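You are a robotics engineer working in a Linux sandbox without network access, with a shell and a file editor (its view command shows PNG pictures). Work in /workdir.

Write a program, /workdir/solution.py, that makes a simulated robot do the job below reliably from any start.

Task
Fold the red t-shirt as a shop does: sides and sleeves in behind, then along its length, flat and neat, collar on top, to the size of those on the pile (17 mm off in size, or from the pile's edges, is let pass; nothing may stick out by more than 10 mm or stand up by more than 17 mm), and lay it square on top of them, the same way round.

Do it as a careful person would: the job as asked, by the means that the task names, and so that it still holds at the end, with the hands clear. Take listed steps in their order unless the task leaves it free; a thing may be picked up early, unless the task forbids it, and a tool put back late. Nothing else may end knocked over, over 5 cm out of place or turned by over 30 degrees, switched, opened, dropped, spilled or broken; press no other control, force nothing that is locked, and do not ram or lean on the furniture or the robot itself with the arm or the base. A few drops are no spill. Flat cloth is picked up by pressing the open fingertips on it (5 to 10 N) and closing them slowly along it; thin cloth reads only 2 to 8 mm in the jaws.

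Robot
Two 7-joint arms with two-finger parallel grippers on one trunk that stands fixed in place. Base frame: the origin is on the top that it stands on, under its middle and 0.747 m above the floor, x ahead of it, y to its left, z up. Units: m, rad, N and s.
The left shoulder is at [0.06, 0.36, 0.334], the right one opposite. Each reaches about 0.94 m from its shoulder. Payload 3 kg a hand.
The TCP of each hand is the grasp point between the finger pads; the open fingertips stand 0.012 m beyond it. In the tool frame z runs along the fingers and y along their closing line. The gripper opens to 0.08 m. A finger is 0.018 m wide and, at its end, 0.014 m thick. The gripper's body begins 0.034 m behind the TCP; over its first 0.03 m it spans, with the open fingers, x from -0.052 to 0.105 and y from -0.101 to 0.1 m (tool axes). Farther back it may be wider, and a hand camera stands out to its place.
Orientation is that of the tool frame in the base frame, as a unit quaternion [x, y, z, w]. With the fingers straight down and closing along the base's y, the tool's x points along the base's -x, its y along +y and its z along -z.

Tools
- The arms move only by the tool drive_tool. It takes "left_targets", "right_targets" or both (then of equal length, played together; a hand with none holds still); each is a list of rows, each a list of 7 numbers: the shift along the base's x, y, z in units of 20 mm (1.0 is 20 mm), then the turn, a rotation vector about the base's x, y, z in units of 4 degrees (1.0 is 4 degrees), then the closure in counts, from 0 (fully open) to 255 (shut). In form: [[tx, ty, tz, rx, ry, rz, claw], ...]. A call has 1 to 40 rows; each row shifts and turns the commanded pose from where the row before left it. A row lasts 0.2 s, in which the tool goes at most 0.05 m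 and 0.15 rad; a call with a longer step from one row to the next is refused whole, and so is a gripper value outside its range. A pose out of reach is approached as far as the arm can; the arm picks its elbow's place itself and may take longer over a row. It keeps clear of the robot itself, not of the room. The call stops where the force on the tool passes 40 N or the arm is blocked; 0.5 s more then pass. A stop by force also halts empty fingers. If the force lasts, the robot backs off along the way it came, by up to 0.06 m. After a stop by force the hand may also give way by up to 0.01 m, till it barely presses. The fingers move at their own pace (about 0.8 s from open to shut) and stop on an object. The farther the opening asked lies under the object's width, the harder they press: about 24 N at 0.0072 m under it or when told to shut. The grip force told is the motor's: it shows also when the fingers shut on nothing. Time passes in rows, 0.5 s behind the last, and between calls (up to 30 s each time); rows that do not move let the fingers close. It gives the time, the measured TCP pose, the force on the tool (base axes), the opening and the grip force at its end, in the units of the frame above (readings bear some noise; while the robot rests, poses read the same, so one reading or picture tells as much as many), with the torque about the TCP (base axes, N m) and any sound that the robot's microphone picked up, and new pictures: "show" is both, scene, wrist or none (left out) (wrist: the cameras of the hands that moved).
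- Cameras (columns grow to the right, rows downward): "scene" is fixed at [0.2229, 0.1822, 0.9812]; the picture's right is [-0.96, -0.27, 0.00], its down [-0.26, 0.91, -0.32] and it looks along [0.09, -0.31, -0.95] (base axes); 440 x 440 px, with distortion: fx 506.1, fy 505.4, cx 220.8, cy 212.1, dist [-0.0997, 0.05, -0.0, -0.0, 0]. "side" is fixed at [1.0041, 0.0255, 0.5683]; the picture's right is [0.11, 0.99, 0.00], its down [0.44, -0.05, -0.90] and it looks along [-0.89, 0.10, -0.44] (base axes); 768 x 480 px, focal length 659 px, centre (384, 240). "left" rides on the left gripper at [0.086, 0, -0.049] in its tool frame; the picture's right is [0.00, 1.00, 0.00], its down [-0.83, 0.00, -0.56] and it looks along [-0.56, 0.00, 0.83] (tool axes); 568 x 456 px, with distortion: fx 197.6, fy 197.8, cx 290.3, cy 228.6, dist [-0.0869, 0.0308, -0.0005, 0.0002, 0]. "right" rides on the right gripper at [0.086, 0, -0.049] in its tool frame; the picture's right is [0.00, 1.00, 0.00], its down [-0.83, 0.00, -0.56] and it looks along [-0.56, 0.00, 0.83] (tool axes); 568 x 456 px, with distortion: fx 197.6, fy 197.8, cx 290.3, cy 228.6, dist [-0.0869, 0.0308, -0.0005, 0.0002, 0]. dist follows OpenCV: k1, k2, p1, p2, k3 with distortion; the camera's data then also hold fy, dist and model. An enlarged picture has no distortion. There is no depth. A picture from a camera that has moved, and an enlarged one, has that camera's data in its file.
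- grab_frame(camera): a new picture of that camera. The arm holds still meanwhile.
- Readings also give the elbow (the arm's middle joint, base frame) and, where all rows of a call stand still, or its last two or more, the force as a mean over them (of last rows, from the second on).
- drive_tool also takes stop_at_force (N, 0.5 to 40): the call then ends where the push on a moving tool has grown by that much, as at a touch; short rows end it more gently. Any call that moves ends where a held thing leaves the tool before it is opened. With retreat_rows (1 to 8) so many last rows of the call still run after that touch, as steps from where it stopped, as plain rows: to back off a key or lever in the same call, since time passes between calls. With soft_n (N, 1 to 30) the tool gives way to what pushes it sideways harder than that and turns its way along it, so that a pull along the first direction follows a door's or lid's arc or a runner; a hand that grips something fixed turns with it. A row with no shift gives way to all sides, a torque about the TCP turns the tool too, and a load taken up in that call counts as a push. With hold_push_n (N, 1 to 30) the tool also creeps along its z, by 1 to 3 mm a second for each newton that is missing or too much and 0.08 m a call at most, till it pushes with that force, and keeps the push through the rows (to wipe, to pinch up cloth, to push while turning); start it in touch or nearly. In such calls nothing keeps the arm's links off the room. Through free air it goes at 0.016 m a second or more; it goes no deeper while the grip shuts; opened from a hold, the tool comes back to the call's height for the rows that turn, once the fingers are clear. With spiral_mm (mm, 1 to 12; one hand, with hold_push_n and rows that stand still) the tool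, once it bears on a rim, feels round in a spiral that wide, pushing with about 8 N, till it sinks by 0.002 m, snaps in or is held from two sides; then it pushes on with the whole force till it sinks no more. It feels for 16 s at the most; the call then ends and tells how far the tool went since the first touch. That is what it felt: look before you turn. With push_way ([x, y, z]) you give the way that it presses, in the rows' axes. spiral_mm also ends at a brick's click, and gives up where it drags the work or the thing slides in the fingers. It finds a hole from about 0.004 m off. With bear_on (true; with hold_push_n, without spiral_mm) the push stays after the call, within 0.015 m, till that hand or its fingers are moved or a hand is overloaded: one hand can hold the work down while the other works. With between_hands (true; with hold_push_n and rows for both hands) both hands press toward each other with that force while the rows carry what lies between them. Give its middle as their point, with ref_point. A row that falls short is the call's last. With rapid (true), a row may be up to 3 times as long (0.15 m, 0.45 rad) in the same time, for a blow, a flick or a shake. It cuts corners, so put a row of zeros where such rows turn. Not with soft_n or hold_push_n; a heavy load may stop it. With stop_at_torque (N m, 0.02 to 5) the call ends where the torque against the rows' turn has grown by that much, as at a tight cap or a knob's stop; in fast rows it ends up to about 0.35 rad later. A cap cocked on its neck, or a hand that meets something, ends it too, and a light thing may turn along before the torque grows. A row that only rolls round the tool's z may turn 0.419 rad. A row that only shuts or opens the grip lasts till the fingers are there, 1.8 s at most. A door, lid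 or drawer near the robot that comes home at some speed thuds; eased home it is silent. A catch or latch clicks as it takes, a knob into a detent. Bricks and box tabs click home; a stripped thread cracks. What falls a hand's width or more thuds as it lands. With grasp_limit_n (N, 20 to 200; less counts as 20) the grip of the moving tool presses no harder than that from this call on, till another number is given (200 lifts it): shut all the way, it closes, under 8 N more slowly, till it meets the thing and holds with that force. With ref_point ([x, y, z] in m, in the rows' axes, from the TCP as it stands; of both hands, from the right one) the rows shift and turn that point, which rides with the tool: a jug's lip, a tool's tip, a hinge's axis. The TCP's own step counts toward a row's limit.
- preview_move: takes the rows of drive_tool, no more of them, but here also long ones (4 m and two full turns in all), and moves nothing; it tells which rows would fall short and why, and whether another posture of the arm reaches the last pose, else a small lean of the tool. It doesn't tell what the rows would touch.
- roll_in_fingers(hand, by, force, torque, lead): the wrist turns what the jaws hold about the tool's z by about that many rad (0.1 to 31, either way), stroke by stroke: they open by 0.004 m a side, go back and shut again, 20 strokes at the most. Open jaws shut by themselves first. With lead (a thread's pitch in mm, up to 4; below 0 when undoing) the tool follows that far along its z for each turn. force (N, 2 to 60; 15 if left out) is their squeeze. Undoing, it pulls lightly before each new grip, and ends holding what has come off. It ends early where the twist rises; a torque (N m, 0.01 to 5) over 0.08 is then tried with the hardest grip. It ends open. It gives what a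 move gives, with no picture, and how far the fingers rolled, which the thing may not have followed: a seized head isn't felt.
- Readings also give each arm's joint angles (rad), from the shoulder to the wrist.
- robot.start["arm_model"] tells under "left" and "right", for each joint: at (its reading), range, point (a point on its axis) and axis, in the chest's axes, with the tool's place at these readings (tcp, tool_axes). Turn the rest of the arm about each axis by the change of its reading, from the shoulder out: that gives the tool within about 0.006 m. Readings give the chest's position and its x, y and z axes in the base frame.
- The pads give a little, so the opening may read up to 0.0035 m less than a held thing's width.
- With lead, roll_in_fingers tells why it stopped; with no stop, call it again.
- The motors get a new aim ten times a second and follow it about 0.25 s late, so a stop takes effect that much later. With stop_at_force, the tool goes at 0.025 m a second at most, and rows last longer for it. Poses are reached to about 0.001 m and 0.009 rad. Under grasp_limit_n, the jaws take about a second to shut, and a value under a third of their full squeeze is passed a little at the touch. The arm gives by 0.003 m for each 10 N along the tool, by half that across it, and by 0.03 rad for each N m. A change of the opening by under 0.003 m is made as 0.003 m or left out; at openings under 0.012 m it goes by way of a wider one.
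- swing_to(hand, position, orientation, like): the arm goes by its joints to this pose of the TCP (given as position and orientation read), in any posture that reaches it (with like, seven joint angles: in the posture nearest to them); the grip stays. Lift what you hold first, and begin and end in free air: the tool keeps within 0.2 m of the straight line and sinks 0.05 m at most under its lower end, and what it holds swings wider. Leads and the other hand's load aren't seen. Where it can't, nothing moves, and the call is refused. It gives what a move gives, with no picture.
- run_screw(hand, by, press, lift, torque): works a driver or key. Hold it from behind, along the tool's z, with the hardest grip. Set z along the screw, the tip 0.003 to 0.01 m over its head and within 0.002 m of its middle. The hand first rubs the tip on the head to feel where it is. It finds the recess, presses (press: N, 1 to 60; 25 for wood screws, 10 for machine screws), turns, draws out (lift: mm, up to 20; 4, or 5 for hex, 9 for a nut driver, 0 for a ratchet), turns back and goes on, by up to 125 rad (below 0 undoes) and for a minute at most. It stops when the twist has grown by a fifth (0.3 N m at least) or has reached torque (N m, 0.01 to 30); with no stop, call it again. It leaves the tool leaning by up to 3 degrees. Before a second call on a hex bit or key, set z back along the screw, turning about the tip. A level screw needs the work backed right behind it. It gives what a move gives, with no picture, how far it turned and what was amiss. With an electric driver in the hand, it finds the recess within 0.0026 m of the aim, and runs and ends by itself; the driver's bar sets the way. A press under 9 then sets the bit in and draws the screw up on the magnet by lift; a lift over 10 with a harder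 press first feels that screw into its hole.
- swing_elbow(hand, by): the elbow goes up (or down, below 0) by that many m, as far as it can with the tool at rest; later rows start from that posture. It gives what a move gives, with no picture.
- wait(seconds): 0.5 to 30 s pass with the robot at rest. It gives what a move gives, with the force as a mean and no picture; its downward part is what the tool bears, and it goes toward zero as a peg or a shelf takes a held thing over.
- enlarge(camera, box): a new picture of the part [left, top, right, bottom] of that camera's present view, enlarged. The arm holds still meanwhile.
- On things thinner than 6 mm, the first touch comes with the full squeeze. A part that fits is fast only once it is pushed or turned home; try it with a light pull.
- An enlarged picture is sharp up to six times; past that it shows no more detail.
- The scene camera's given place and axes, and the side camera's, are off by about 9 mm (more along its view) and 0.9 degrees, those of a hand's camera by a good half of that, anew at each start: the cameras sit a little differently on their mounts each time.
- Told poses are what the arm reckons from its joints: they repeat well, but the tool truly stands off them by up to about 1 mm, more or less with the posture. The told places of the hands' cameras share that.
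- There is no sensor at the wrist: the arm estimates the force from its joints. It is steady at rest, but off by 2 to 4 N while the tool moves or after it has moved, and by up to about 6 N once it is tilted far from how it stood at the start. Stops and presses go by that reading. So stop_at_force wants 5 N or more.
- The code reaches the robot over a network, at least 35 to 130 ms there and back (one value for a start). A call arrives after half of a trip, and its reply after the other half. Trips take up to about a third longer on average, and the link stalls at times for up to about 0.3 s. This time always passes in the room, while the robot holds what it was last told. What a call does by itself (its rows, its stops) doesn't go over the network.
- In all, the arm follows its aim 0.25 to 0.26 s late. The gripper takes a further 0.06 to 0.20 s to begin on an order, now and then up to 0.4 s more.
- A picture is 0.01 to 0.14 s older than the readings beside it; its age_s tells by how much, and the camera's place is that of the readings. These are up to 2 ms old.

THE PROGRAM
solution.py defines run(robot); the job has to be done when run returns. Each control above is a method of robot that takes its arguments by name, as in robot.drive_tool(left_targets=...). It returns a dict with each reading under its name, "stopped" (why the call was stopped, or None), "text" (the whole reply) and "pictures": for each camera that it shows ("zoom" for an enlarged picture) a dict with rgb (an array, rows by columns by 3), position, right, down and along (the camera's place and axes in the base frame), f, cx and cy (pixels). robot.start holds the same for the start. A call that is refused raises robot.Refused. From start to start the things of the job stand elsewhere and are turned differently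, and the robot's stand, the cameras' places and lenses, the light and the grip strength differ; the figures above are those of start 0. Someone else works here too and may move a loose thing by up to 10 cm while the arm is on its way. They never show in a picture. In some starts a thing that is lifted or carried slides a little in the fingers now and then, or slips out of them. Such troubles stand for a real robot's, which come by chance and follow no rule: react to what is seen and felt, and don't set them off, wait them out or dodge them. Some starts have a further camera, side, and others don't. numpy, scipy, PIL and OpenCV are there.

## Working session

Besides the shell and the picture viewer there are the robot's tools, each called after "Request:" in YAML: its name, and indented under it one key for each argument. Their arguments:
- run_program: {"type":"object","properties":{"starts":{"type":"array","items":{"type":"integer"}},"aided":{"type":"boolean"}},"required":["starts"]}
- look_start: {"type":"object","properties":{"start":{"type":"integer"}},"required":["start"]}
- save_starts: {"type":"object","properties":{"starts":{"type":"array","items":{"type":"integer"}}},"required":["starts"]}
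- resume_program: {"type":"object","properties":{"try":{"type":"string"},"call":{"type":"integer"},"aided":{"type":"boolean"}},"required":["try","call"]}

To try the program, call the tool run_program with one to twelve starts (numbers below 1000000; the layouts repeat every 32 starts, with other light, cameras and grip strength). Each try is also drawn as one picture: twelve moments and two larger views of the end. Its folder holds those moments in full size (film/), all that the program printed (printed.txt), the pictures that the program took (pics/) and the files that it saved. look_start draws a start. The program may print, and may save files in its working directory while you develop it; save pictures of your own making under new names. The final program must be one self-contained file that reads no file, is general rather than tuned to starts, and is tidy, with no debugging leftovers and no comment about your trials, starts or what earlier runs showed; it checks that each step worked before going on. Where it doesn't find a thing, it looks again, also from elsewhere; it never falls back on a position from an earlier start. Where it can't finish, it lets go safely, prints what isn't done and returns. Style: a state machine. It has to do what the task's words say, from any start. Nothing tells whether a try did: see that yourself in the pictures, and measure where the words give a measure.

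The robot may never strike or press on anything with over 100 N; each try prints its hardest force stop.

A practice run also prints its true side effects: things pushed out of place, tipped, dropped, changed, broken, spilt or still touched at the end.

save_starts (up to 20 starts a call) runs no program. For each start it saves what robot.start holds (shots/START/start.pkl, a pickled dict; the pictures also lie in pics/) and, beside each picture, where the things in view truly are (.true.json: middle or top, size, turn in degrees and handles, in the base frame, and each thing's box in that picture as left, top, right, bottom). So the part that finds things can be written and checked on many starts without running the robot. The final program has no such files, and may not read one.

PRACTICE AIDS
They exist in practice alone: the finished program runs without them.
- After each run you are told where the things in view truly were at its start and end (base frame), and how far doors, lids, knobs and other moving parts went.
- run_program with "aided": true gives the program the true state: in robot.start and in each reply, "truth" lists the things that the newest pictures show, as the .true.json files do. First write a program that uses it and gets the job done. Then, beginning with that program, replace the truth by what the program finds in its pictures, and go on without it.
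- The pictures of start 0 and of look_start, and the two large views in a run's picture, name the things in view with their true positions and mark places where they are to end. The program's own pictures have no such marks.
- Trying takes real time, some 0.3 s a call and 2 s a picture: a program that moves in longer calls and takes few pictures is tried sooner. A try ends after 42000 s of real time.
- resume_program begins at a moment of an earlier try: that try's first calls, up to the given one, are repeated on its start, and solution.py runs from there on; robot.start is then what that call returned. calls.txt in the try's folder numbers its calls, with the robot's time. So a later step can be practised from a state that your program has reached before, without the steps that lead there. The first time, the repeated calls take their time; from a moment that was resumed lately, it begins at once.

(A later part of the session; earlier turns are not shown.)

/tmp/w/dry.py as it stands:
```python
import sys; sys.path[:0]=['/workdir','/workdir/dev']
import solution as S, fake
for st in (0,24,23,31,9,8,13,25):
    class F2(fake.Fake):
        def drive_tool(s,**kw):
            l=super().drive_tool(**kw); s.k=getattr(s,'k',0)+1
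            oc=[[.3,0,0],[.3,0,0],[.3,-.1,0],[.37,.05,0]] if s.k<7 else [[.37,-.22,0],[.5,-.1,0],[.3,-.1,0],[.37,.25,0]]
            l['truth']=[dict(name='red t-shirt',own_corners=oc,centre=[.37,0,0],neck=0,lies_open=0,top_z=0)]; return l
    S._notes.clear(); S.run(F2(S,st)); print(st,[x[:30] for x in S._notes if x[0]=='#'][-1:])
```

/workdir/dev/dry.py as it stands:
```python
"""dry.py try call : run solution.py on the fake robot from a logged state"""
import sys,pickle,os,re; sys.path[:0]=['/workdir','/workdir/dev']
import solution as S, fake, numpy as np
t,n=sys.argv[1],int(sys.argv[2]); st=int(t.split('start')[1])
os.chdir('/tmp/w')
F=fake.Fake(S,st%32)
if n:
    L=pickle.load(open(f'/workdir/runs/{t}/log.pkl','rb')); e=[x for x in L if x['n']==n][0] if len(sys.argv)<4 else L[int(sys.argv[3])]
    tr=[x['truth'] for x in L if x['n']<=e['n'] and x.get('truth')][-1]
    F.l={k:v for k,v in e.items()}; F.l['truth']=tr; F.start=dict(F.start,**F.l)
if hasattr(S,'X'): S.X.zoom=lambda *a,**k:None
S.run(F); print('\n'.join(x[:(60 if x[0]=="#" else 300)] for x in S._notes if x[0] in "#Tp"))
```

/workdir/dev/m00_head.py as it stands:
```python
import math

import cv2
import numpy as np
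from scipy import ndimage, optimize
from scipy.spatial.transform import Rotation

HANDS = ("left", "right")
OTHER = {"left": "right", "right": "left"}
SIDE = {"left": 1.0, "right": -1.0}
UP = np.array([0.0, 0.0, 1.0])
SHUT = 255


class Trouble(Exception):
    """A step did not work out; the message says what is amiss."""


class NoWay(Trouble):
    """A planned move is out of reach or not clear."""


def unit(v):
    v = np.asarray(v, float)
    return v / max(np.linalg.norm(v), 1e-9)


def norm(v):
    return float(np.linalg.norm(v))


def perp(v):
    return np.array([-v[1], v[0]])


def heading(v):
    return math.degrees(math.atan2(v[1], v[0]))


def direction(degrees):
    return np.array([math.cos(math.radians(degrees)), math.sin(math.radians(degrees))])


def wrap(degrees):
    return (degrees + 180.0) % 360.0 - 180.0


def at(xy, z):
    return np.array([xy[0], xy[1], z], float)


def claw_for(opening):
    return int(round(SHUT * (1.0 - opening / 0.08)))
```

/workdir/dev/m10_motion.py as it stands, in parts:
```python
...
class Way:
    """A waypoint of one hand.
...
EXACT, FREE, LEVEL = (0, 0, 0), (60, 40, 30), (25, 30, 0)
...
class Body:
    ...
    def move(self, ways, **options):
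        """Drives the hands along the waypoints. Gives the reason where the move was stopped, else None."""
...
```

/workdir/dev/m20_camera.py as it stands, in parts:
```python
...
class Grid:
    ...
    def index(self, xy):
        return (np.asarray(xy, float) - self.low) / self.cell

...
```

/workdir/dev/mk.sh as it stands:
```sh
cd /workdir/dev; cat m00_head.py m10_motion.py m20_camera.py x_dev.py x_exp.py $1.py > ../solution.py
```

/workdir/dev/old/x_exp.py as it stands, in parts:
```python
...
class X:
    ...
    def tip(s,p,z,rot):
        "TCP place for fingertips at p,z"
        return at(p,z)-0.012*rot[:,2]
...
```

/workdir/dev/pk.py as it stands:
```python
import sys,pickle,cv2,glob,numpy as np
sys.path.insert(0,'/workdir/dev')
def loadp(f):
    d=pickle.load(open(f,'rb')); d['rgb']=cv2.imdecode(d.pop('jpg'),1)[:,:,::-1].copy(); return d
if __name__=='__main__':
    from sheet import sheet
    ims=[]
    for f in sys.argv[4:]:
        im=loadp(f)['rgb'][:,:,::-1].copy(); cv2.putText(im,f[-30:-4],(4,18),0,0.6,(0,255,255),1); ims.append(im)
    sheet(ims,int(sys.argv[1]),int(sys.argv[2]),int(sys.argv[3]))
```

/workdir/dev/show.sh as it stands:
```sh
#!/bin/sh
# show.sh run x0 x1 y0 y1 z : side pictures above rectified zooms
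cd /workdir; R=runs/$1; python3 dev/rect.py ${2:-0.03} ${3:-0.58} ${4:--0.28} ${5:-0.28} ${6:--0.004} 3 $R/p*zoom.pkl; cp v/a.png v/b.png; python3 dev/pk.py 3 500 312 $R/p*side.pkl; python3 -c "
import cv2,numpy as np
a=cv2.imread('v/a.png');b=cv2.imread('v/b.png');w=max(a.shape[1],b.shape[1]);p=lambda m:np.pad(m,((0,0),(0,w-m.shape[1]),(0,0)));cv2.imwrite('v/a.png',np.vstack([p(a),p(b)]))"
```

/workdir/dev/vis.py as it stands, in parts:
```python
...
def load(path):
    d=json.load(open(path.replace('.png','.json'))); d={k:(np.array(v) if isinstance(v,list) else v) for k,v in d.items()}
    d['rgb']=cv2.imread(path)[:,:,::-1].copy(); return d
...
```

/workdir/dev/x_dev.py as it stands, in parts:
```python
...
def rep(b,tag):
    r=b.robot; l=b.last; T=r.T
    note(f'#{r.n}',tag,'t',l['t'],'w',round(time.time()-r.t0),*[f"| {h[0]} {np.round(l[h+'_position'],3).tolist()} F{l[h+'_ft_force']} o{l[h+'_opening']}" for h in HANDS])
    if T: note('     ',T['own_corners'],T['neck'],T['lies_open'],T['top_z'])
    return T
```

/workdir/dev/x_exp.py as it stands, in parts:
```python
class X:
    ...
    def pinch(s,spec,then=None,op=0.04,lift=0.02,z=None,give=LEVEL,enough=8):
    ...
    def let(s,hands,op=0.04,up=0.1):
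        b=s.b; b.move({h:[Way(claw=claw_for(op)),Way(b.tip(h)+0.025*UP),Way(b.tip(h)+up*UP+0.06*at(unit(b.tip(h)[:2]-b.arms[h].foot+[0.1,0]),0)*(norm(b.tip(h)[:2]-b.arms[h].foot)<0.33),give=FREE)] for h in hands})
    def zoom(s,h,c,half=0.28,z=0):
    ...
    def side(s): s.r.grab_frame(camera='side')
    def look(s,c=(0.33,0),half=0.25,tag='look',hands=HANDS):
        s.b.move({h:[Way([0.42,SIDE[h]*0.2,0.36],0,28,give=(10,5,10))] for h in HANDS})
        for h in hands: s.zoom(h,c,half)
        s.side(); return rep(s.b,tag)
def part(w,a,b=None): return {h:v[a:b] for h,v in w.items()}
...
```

View /workdir/v/a.png

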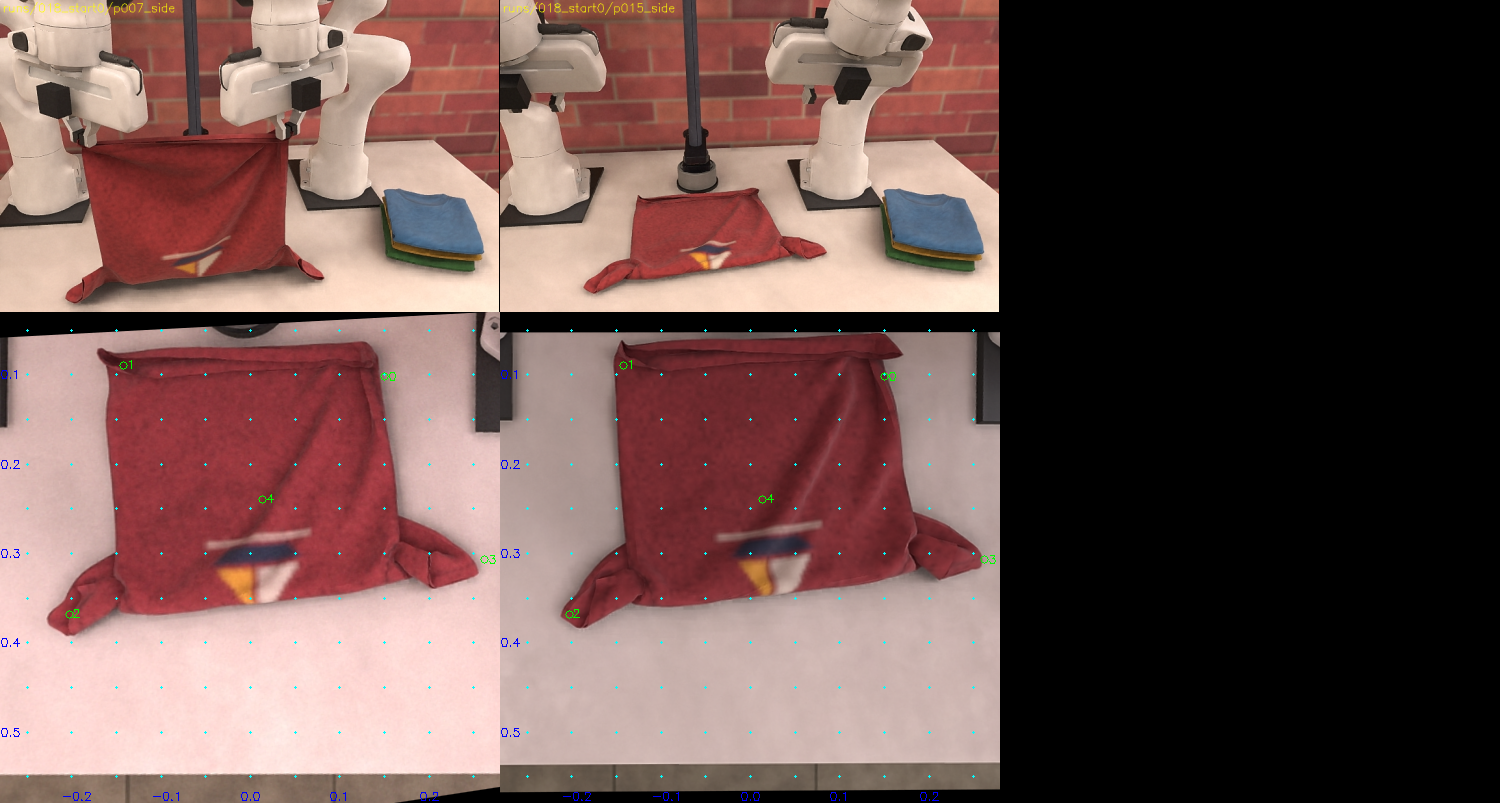

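```bash
cd /workdir
cat > dev/e11.py <<'E'
def go(robot):
    x=X(robot,-0.004); b=x.b; zt=x.zt
    b.move({'left':[Way(claw=claw_for(0.04)),Way([0.3,0.2,0.15],0,20,give=FREE)]},show='wrist')
    oc=np.array(x.r.T['own_corners'])
    spec={'left':(oc[0,:2]+[-0.007,-0.011],-45),'right':(oc[1,:2]+[-0.007,0.011],45)}
    D=0.146; P=lambda h,X,Z:[X,SIDE[h]*D,zt+Z]
    w=x.pinch(spec,{h:[Way(P(h,0.55,0.2)),Way(P(h,0.66,0.44),give=FREE),Way(P(h,0.67,0.3),rows=3),Way(P(h,0.62,0.12),give=FREE,spin=-20*SIDE[h]),Way(P(h,0.45,0.05),give=FREE,rows=5,spin=-25*SIDE[h]),Way(P(h,0.2,0.03),give=FREE,rows=8,spin=-45*SIDE[h]),Way(P(h,0.10,0.006),give=FREE,rows=4)] for h in HANDS},op=0.034)
    b.move(part(w,0,4)); x.side(); rep(b,'top'); b.move(part(w,4),show='scene'); rep(b,'laid')
    x.let(HANDS); x.look((0.31,0))
E
sh dev/mk.sh e11; python3 dev/dry.py 012_start0 2
```

```text
not enough aim for the right arm near [0.16 0.11 0.13]
plan 0 11.497 1.584 [[44.0, 8.0, 0.0], [-5.0, 32.0, -9.0]] [[-44.0, 8.0, 0.0], [9.0, 32.0, 9.0]]
#4 touch t 55.6 w 2 | l [0.5, 0.147, 0.006] F[2.7, 0.9, 1.4]
#5 shut t 57.1 w 2 | l [0.5, 0.147, 0.026] F[2.7, 0.9, 1.4] 
#7 top t 61.0 w 2 | l [0.621, 0.148, 0.128] F[2.7, 0.9, 1.4]
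#8 laid t 64.9 w 2 | l [0.106, 0.144, 0.012] F[2.7, 0.9, 1.4
TROUBLE not enough aim for the right arm near [0.16 0.11 0.13]
```

```bash
cd /workdir; python3 - <<'E'
s=open('dev/x_exp.py').read()
a=s.index("Way(b.tip(h)+up*UP+0.06"); b=s.index("] for h in hands})",a)
s=s[:a]+"Way(b.tip(h)+[max(0,min(0.1,0.3-b.tip(h)[0])),0,up],give=FREE)"+s[b:]
open('dev/x_exp.py','w').write(s)
E
sh dev/mk.sh e11; python3 dev/dry.py 012_start0 2
```

```text
plan 0 11.497 1.529 [[44.0, 8.0, 0.0], [-5.0, 32.0, -9.0]] [[-44.0, 8.0, 0.0], [9.0, 32.0, 9.0]]
#4 touch t 55.6 w 2 | l [0.5, 0.147, 0.006] F[2.7, 0.9, 1.4]
#5 shut t 57.1 w 2 | l [0.5, 0.147, 0.026] F[2.7, 0.9, 1.4] 
#7 top t 61.0 w 2 | l [0.621, 0.148, 0.128] F[2.7, 0.9, 1.4]
#8 laid t 64.9 w 2 | l [0.106, 0.144, 0.012] F[2.7, 0.9, 1.4
#11 look t 68.5 w 2 | l [0.426, 0.2, 0.371] F[2.7, 0.9, 1.4]
```

Request:
resume_program:
  try: "012_start0"
  call: 20
  aided: true

```text
start 0: the program ran to its end; ended at 73 s after 15 calls; force stops 0; side effects: none; picture: runs/019_start0/film.png
truly, at the start (base frame, m): red t-shirt middle [0.292, 0.045, 0.014], its own corners (two of the hem, then the upper outer ends) [[0.328, 0.087, -0.004], [0.291, 0.038, -0.006], [0.236, 0.087, -0.006], [0.38, -0.041, -0.006]], the middle of its top edge [0.265, -0.006, -0.005], 22% lying open; folded blue t-shirt middle [0.279, 0.497, 0.045], turned 71.0 degrees; folded yellow t-shirt middle [0.271, 0.503, 0.023], turned 72.0 degrees; folded green t-shirt middle [0.275, 0.494, 0.003], turned 70.0 degrees
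truly, at the end (base frame, m): red t-shirt middle [0.288, 0.034, -0.004], its own corners (two of the hem, then the upper outer ends) [[0.042, 0.155, 0.016], [0.098, -0.139, 0.007], [0.426, -0.185, 0.005], [0.387, 0.198, 0.011]], the middle of its top edge [0.485, 0.068, -0.006], 95% lying open
```

```bash
cd /workdir; tail -6 runs/019_start0/notes.txt; sh dev/show.sh 019_start0
```

```text
#7 top t 63.4 w 83 | l [0.621, 0.147, 0.128] F[0.3, 0.7, -0.7] o0.0031 | r [0.619, -0.146, 0.127] F[-2.4, -0.1, -1.3] o0.002
      [[0.631, 0.153, 0.122], [0.625, -0.15, 0.123], [0.646, -0.155, -0.246], [0.621, 0.165, -0.223]] [0.578, 0.029, -0.297] 0.15 0.124
#8 laid t 67.5 w 116 | l [0.106, 0.144, 0.012] F[2.7, 0.6, 1.7] o0.0031 | r [0.105, -0.144, 0.012] F[-0.8, -0.2, 3.4] o0.002
      [[0.114, 0.144, 0.002], [0.108, -0.144, 0.005], [0.429, -0.185, 0.005], [0.394, 0.197, 0.011]] [0.489, 0.066, -0.006] 0.94 0.017
#15 look t 72.6 w 137 | l [0.426, 0.2, 0.371] F[-1.0, 1.3, 0.6] o0.0402 | r [0.424, -0.2, 0.37] F[-2.3, -0.7, -0.5] o0.0398
      [[0.042, 0.155, 0.016], [0.098, -0.139, 0.007], [0.426, -0.185, 0.005], [0.387, 0.198, 0.011]] [0.485, 0.068, -0.006] 0.95 0.016
```

View /workdir/v/a.png

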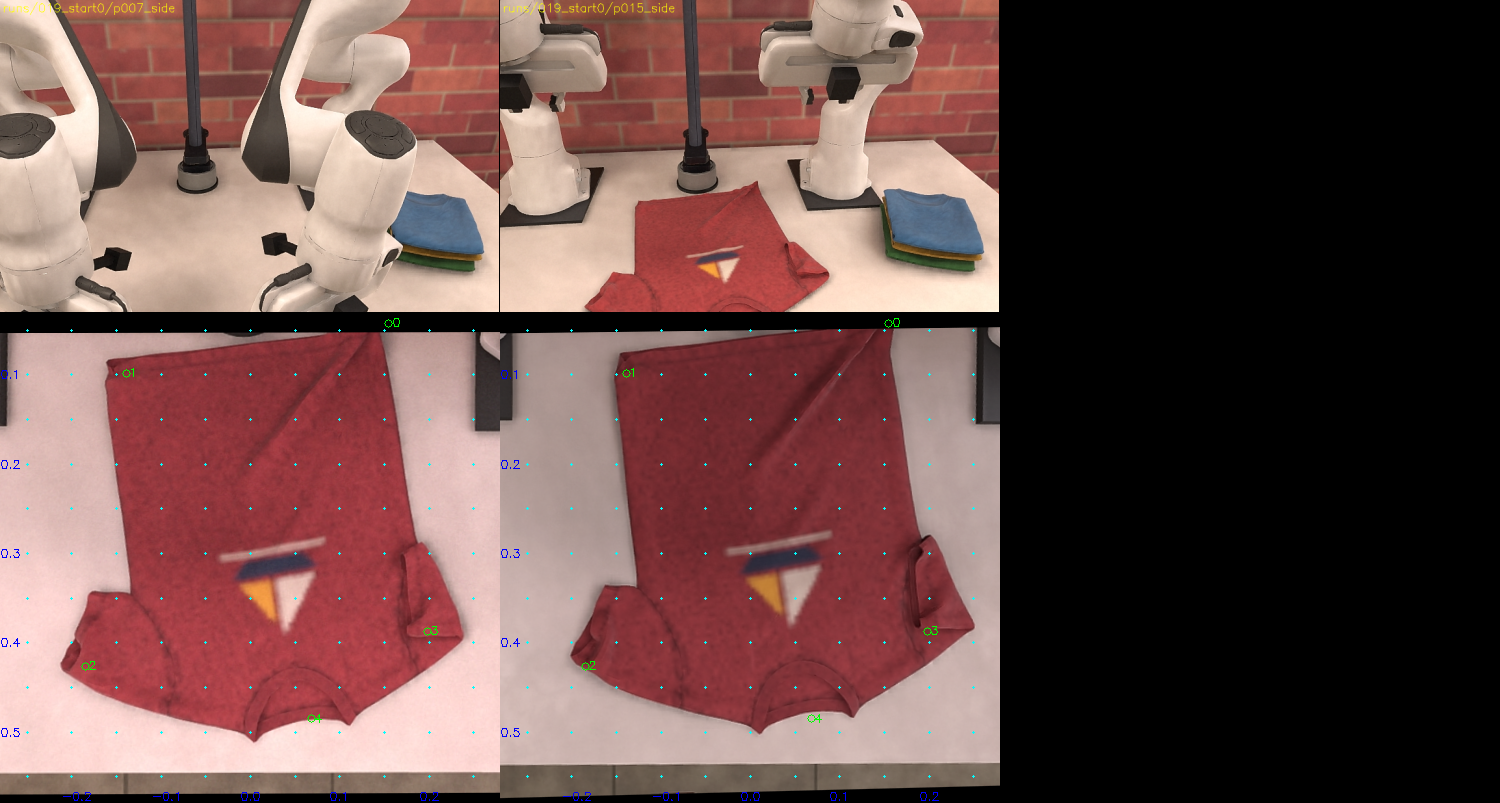

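```bash
cd /workdir
tail -1 runs/019_start0/calls.txt
cat > dev/e12.py <<'E'
def tuck(x,o,ang,sgn,half=0.09):
    b=x.b; zt=x.zt; u=direction(ang); v=perp(u)*sgn
    pn,pf=o+0.014*u+half*v,o+0.40*u+half*v
    near='right' if sgn>0 else 'left'
    pts={near:pn,OTHER[near]:pf}
    def path(h):
        p=pts[h]; P=lambda i,z:at(p-i*v,zt+z)
        return [Way(P(0.05,0.07)),Way(P(0.14,0.15),give=(10,20,10)),Way(rows=1),Way(P(0.07,0.055),give=(10,20,10),speed=0.15),Way(P(0.0,0.01),give=(10,20,0),speed=0.12)]
    w=x.pinch({h:(pts[h],ang+90) for h in HANDS},{h:path(h) for h in HANDS},op=0.03,lift=0.015,give=(10,30,0),enough=15)
    b.move(part(w,0,3)); x.side(); b.move(part(w,3),show='scene'); rep(b,'tucked'); x.let(HANDS,op=0.03)
def go(robot):
    x=X(robot,-0.004); b=x.b; zt=x.zt
    o=np.array([0.072,0.003]); tuck(x,o,7.6,1); x.look((0.29,0),hands=['left'])
    tuck(x,o,7.6,-1); x.look((0.29,0))
E
sh dev/mk.sh e12; python3 dev/dry.py 019_start0 15
```

```text
35 73.1 s grab_frameTraceback (most recent call last):
  File "/workdir/dev/dry.py", line 12, in <module>
    S.run(F); print('\n'.join(x[:(60 if x[0]=="#" else 300)] for x in S._notes if x[0] in "#Tp"))
    ~~~~~^^^
  File "/workdir/solution.py", line 525, in run
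    try: go(robot)
         ~~^^^^^^^
  File "/workdir/solution.py", line 539, in go
    o=np.array([0.072,0.003]); tuck(x,o,7.6,1); x.look((0.29,0),hands=['left'])
                               ~~~~^^^^^^^^^^^
  File "/workdir/solution.py", line 535, in tuck
    w=x.pinch({h:(pts[h],ang+90) for h in HANDS},{h:path(h) for h in HANDS},op=0.03,lift=0.015,give=(10,30,0),enough=15)
  File "/workdir/solution.py", line 507, in pinch
    b.move({h:w[h][:2] for h in spec})
    ~~~~~~^^^^^^^^^^^^^^^^^^^^^^^^^^^^
  File "/workdir/solution.py", line 387, in move
    reply = self.robot.drive_tool(**call)
  File "/workdir/solution.py", line 469, in g
    r=f(**kw); s.n+=1; s._see(r)
  File "/workdir/dev/fake.py", line 16, in drive_tool
    p=np.array(l[h+'_position']); R=Rotation.from_quat(l[h+'_orientation']).as_matrix(); q=np.array(l[h+'_joint angles']); path=[]
               ~^^^^^^^^^^^^^^^
KeyError: 'left_position'
```

```bash
cd /workdir; python3 - <<'E'
import pickle
L=pickle.load(open('/workdir/runs/019_start0/log.pkl','rb'))
for e in L[-6:]: print(e['n'],e['call'],list(e)[:8],e['text'][:200].replace('\n','|'))
E
tail -7 runs/019_start0/calls.txt; python3 dev/dry.py 019_start0 10
```

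```text
10 drive_tool ['stopped', 'text', 't', 'left_position', 'left_orientation', 'left_ft_force', 'left_ft_torque', 'left_opening'] t: 72.6|left_position: [0.4259, 0.1998, 0.3708]|left_orientation: [-0.001, 0.971, 0.0, -0.24]|left_ft_force: [-1.0, 1.3, 0.6]|left_ft_torque: [-0.16, -0.1, 0.04]|left_opening: 0.0402|left_gripper_forc
11 grab_frame ['stopped', 'text', 'taken', 'truth', 'call', 'n', 'kw', 'wall'] taken
12 enlarge ['stopped', 'text', '1.93 times; it has an f, cx and cy of its own', 'truth', 'call', 'n', 'kw', 'wall'] 1.93 times; it has an f, cx and cy of its own
13 grab_frame ['stopped', 'text', 'taken', 'truth', 'call', 'n', 'kw', 'wall'] taken
14 enlarge ['stopped', 'text', '1.93 times; it has an f, cx and cy of its own', 'truth', 'call', 'n', 'kw', 'wall'] 1.93 times; it has an f, cx and cy of its own
15 grab_frame ['stopped', 'text', 'taken', 'truth', 'call', 'n', 'kw', 'wall'] taken
29 70.4 s drive_tool
30 72.6 s drive_tool
31 72.7 s grab_frame
32 72.8 s enlarge
33 72.9 s grab_frame
34 73.0 s enlarge
35 73.1 s grab_frame
not enough aim for the right arm near [0.47 0.04 0.12]
TROUBLE not enough aim for the right arm near [0.47 0.04 0.12]
```

```bash
cd /workdir; ls; ls dev; wc -l dev/*.py
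```

```text
dev
pics
runs
shots
solution.py
start0
v
base0.py
dry.py
e1.py
e10.py
e11.py
e12.py
e2.py
e3.py
e4.py
e5.py
e6.py
e7.py
e8.py
e9.py
edges.pkl
fake.py
kin0.py
m00_head.py
m10_motion.py
m20_camera.py
mk.sh
old
pk.py
rect.py
sheet.py
show.sh
t1.py
t2.py
truth0.pkl
vis.py
x_dev.py
x_exp.py
   76 dev/base0.py
   12 dev/dry.py
   17 dev/e1.py
    9 dev/e10.py
    9 dev/e11.py
   14 dev/e12.py
   29 dev/e2.py
   14 dev/e3.py
   20 dev/e4.py
    5 dev/e5.py
   41 dev/e6.py
   14 dev/e7.py
   14 dev/e8.py
   14 dev/e9.py
   26 dev/fake.py
   12 dev/kin0.py
   54 dev/m00_head.py
  341 dev/m10_motion.py
   59 dev/m20_camera.py
   10 dev/pk.py
   26 dev/rect.py
   13 dev/sheet.py
   22 dev/t1.py
   34 dev/t2.py
   20 dev/vis.py
   33 dev/x_dev.py
   39 dev/x_exp.py
  977 total
```

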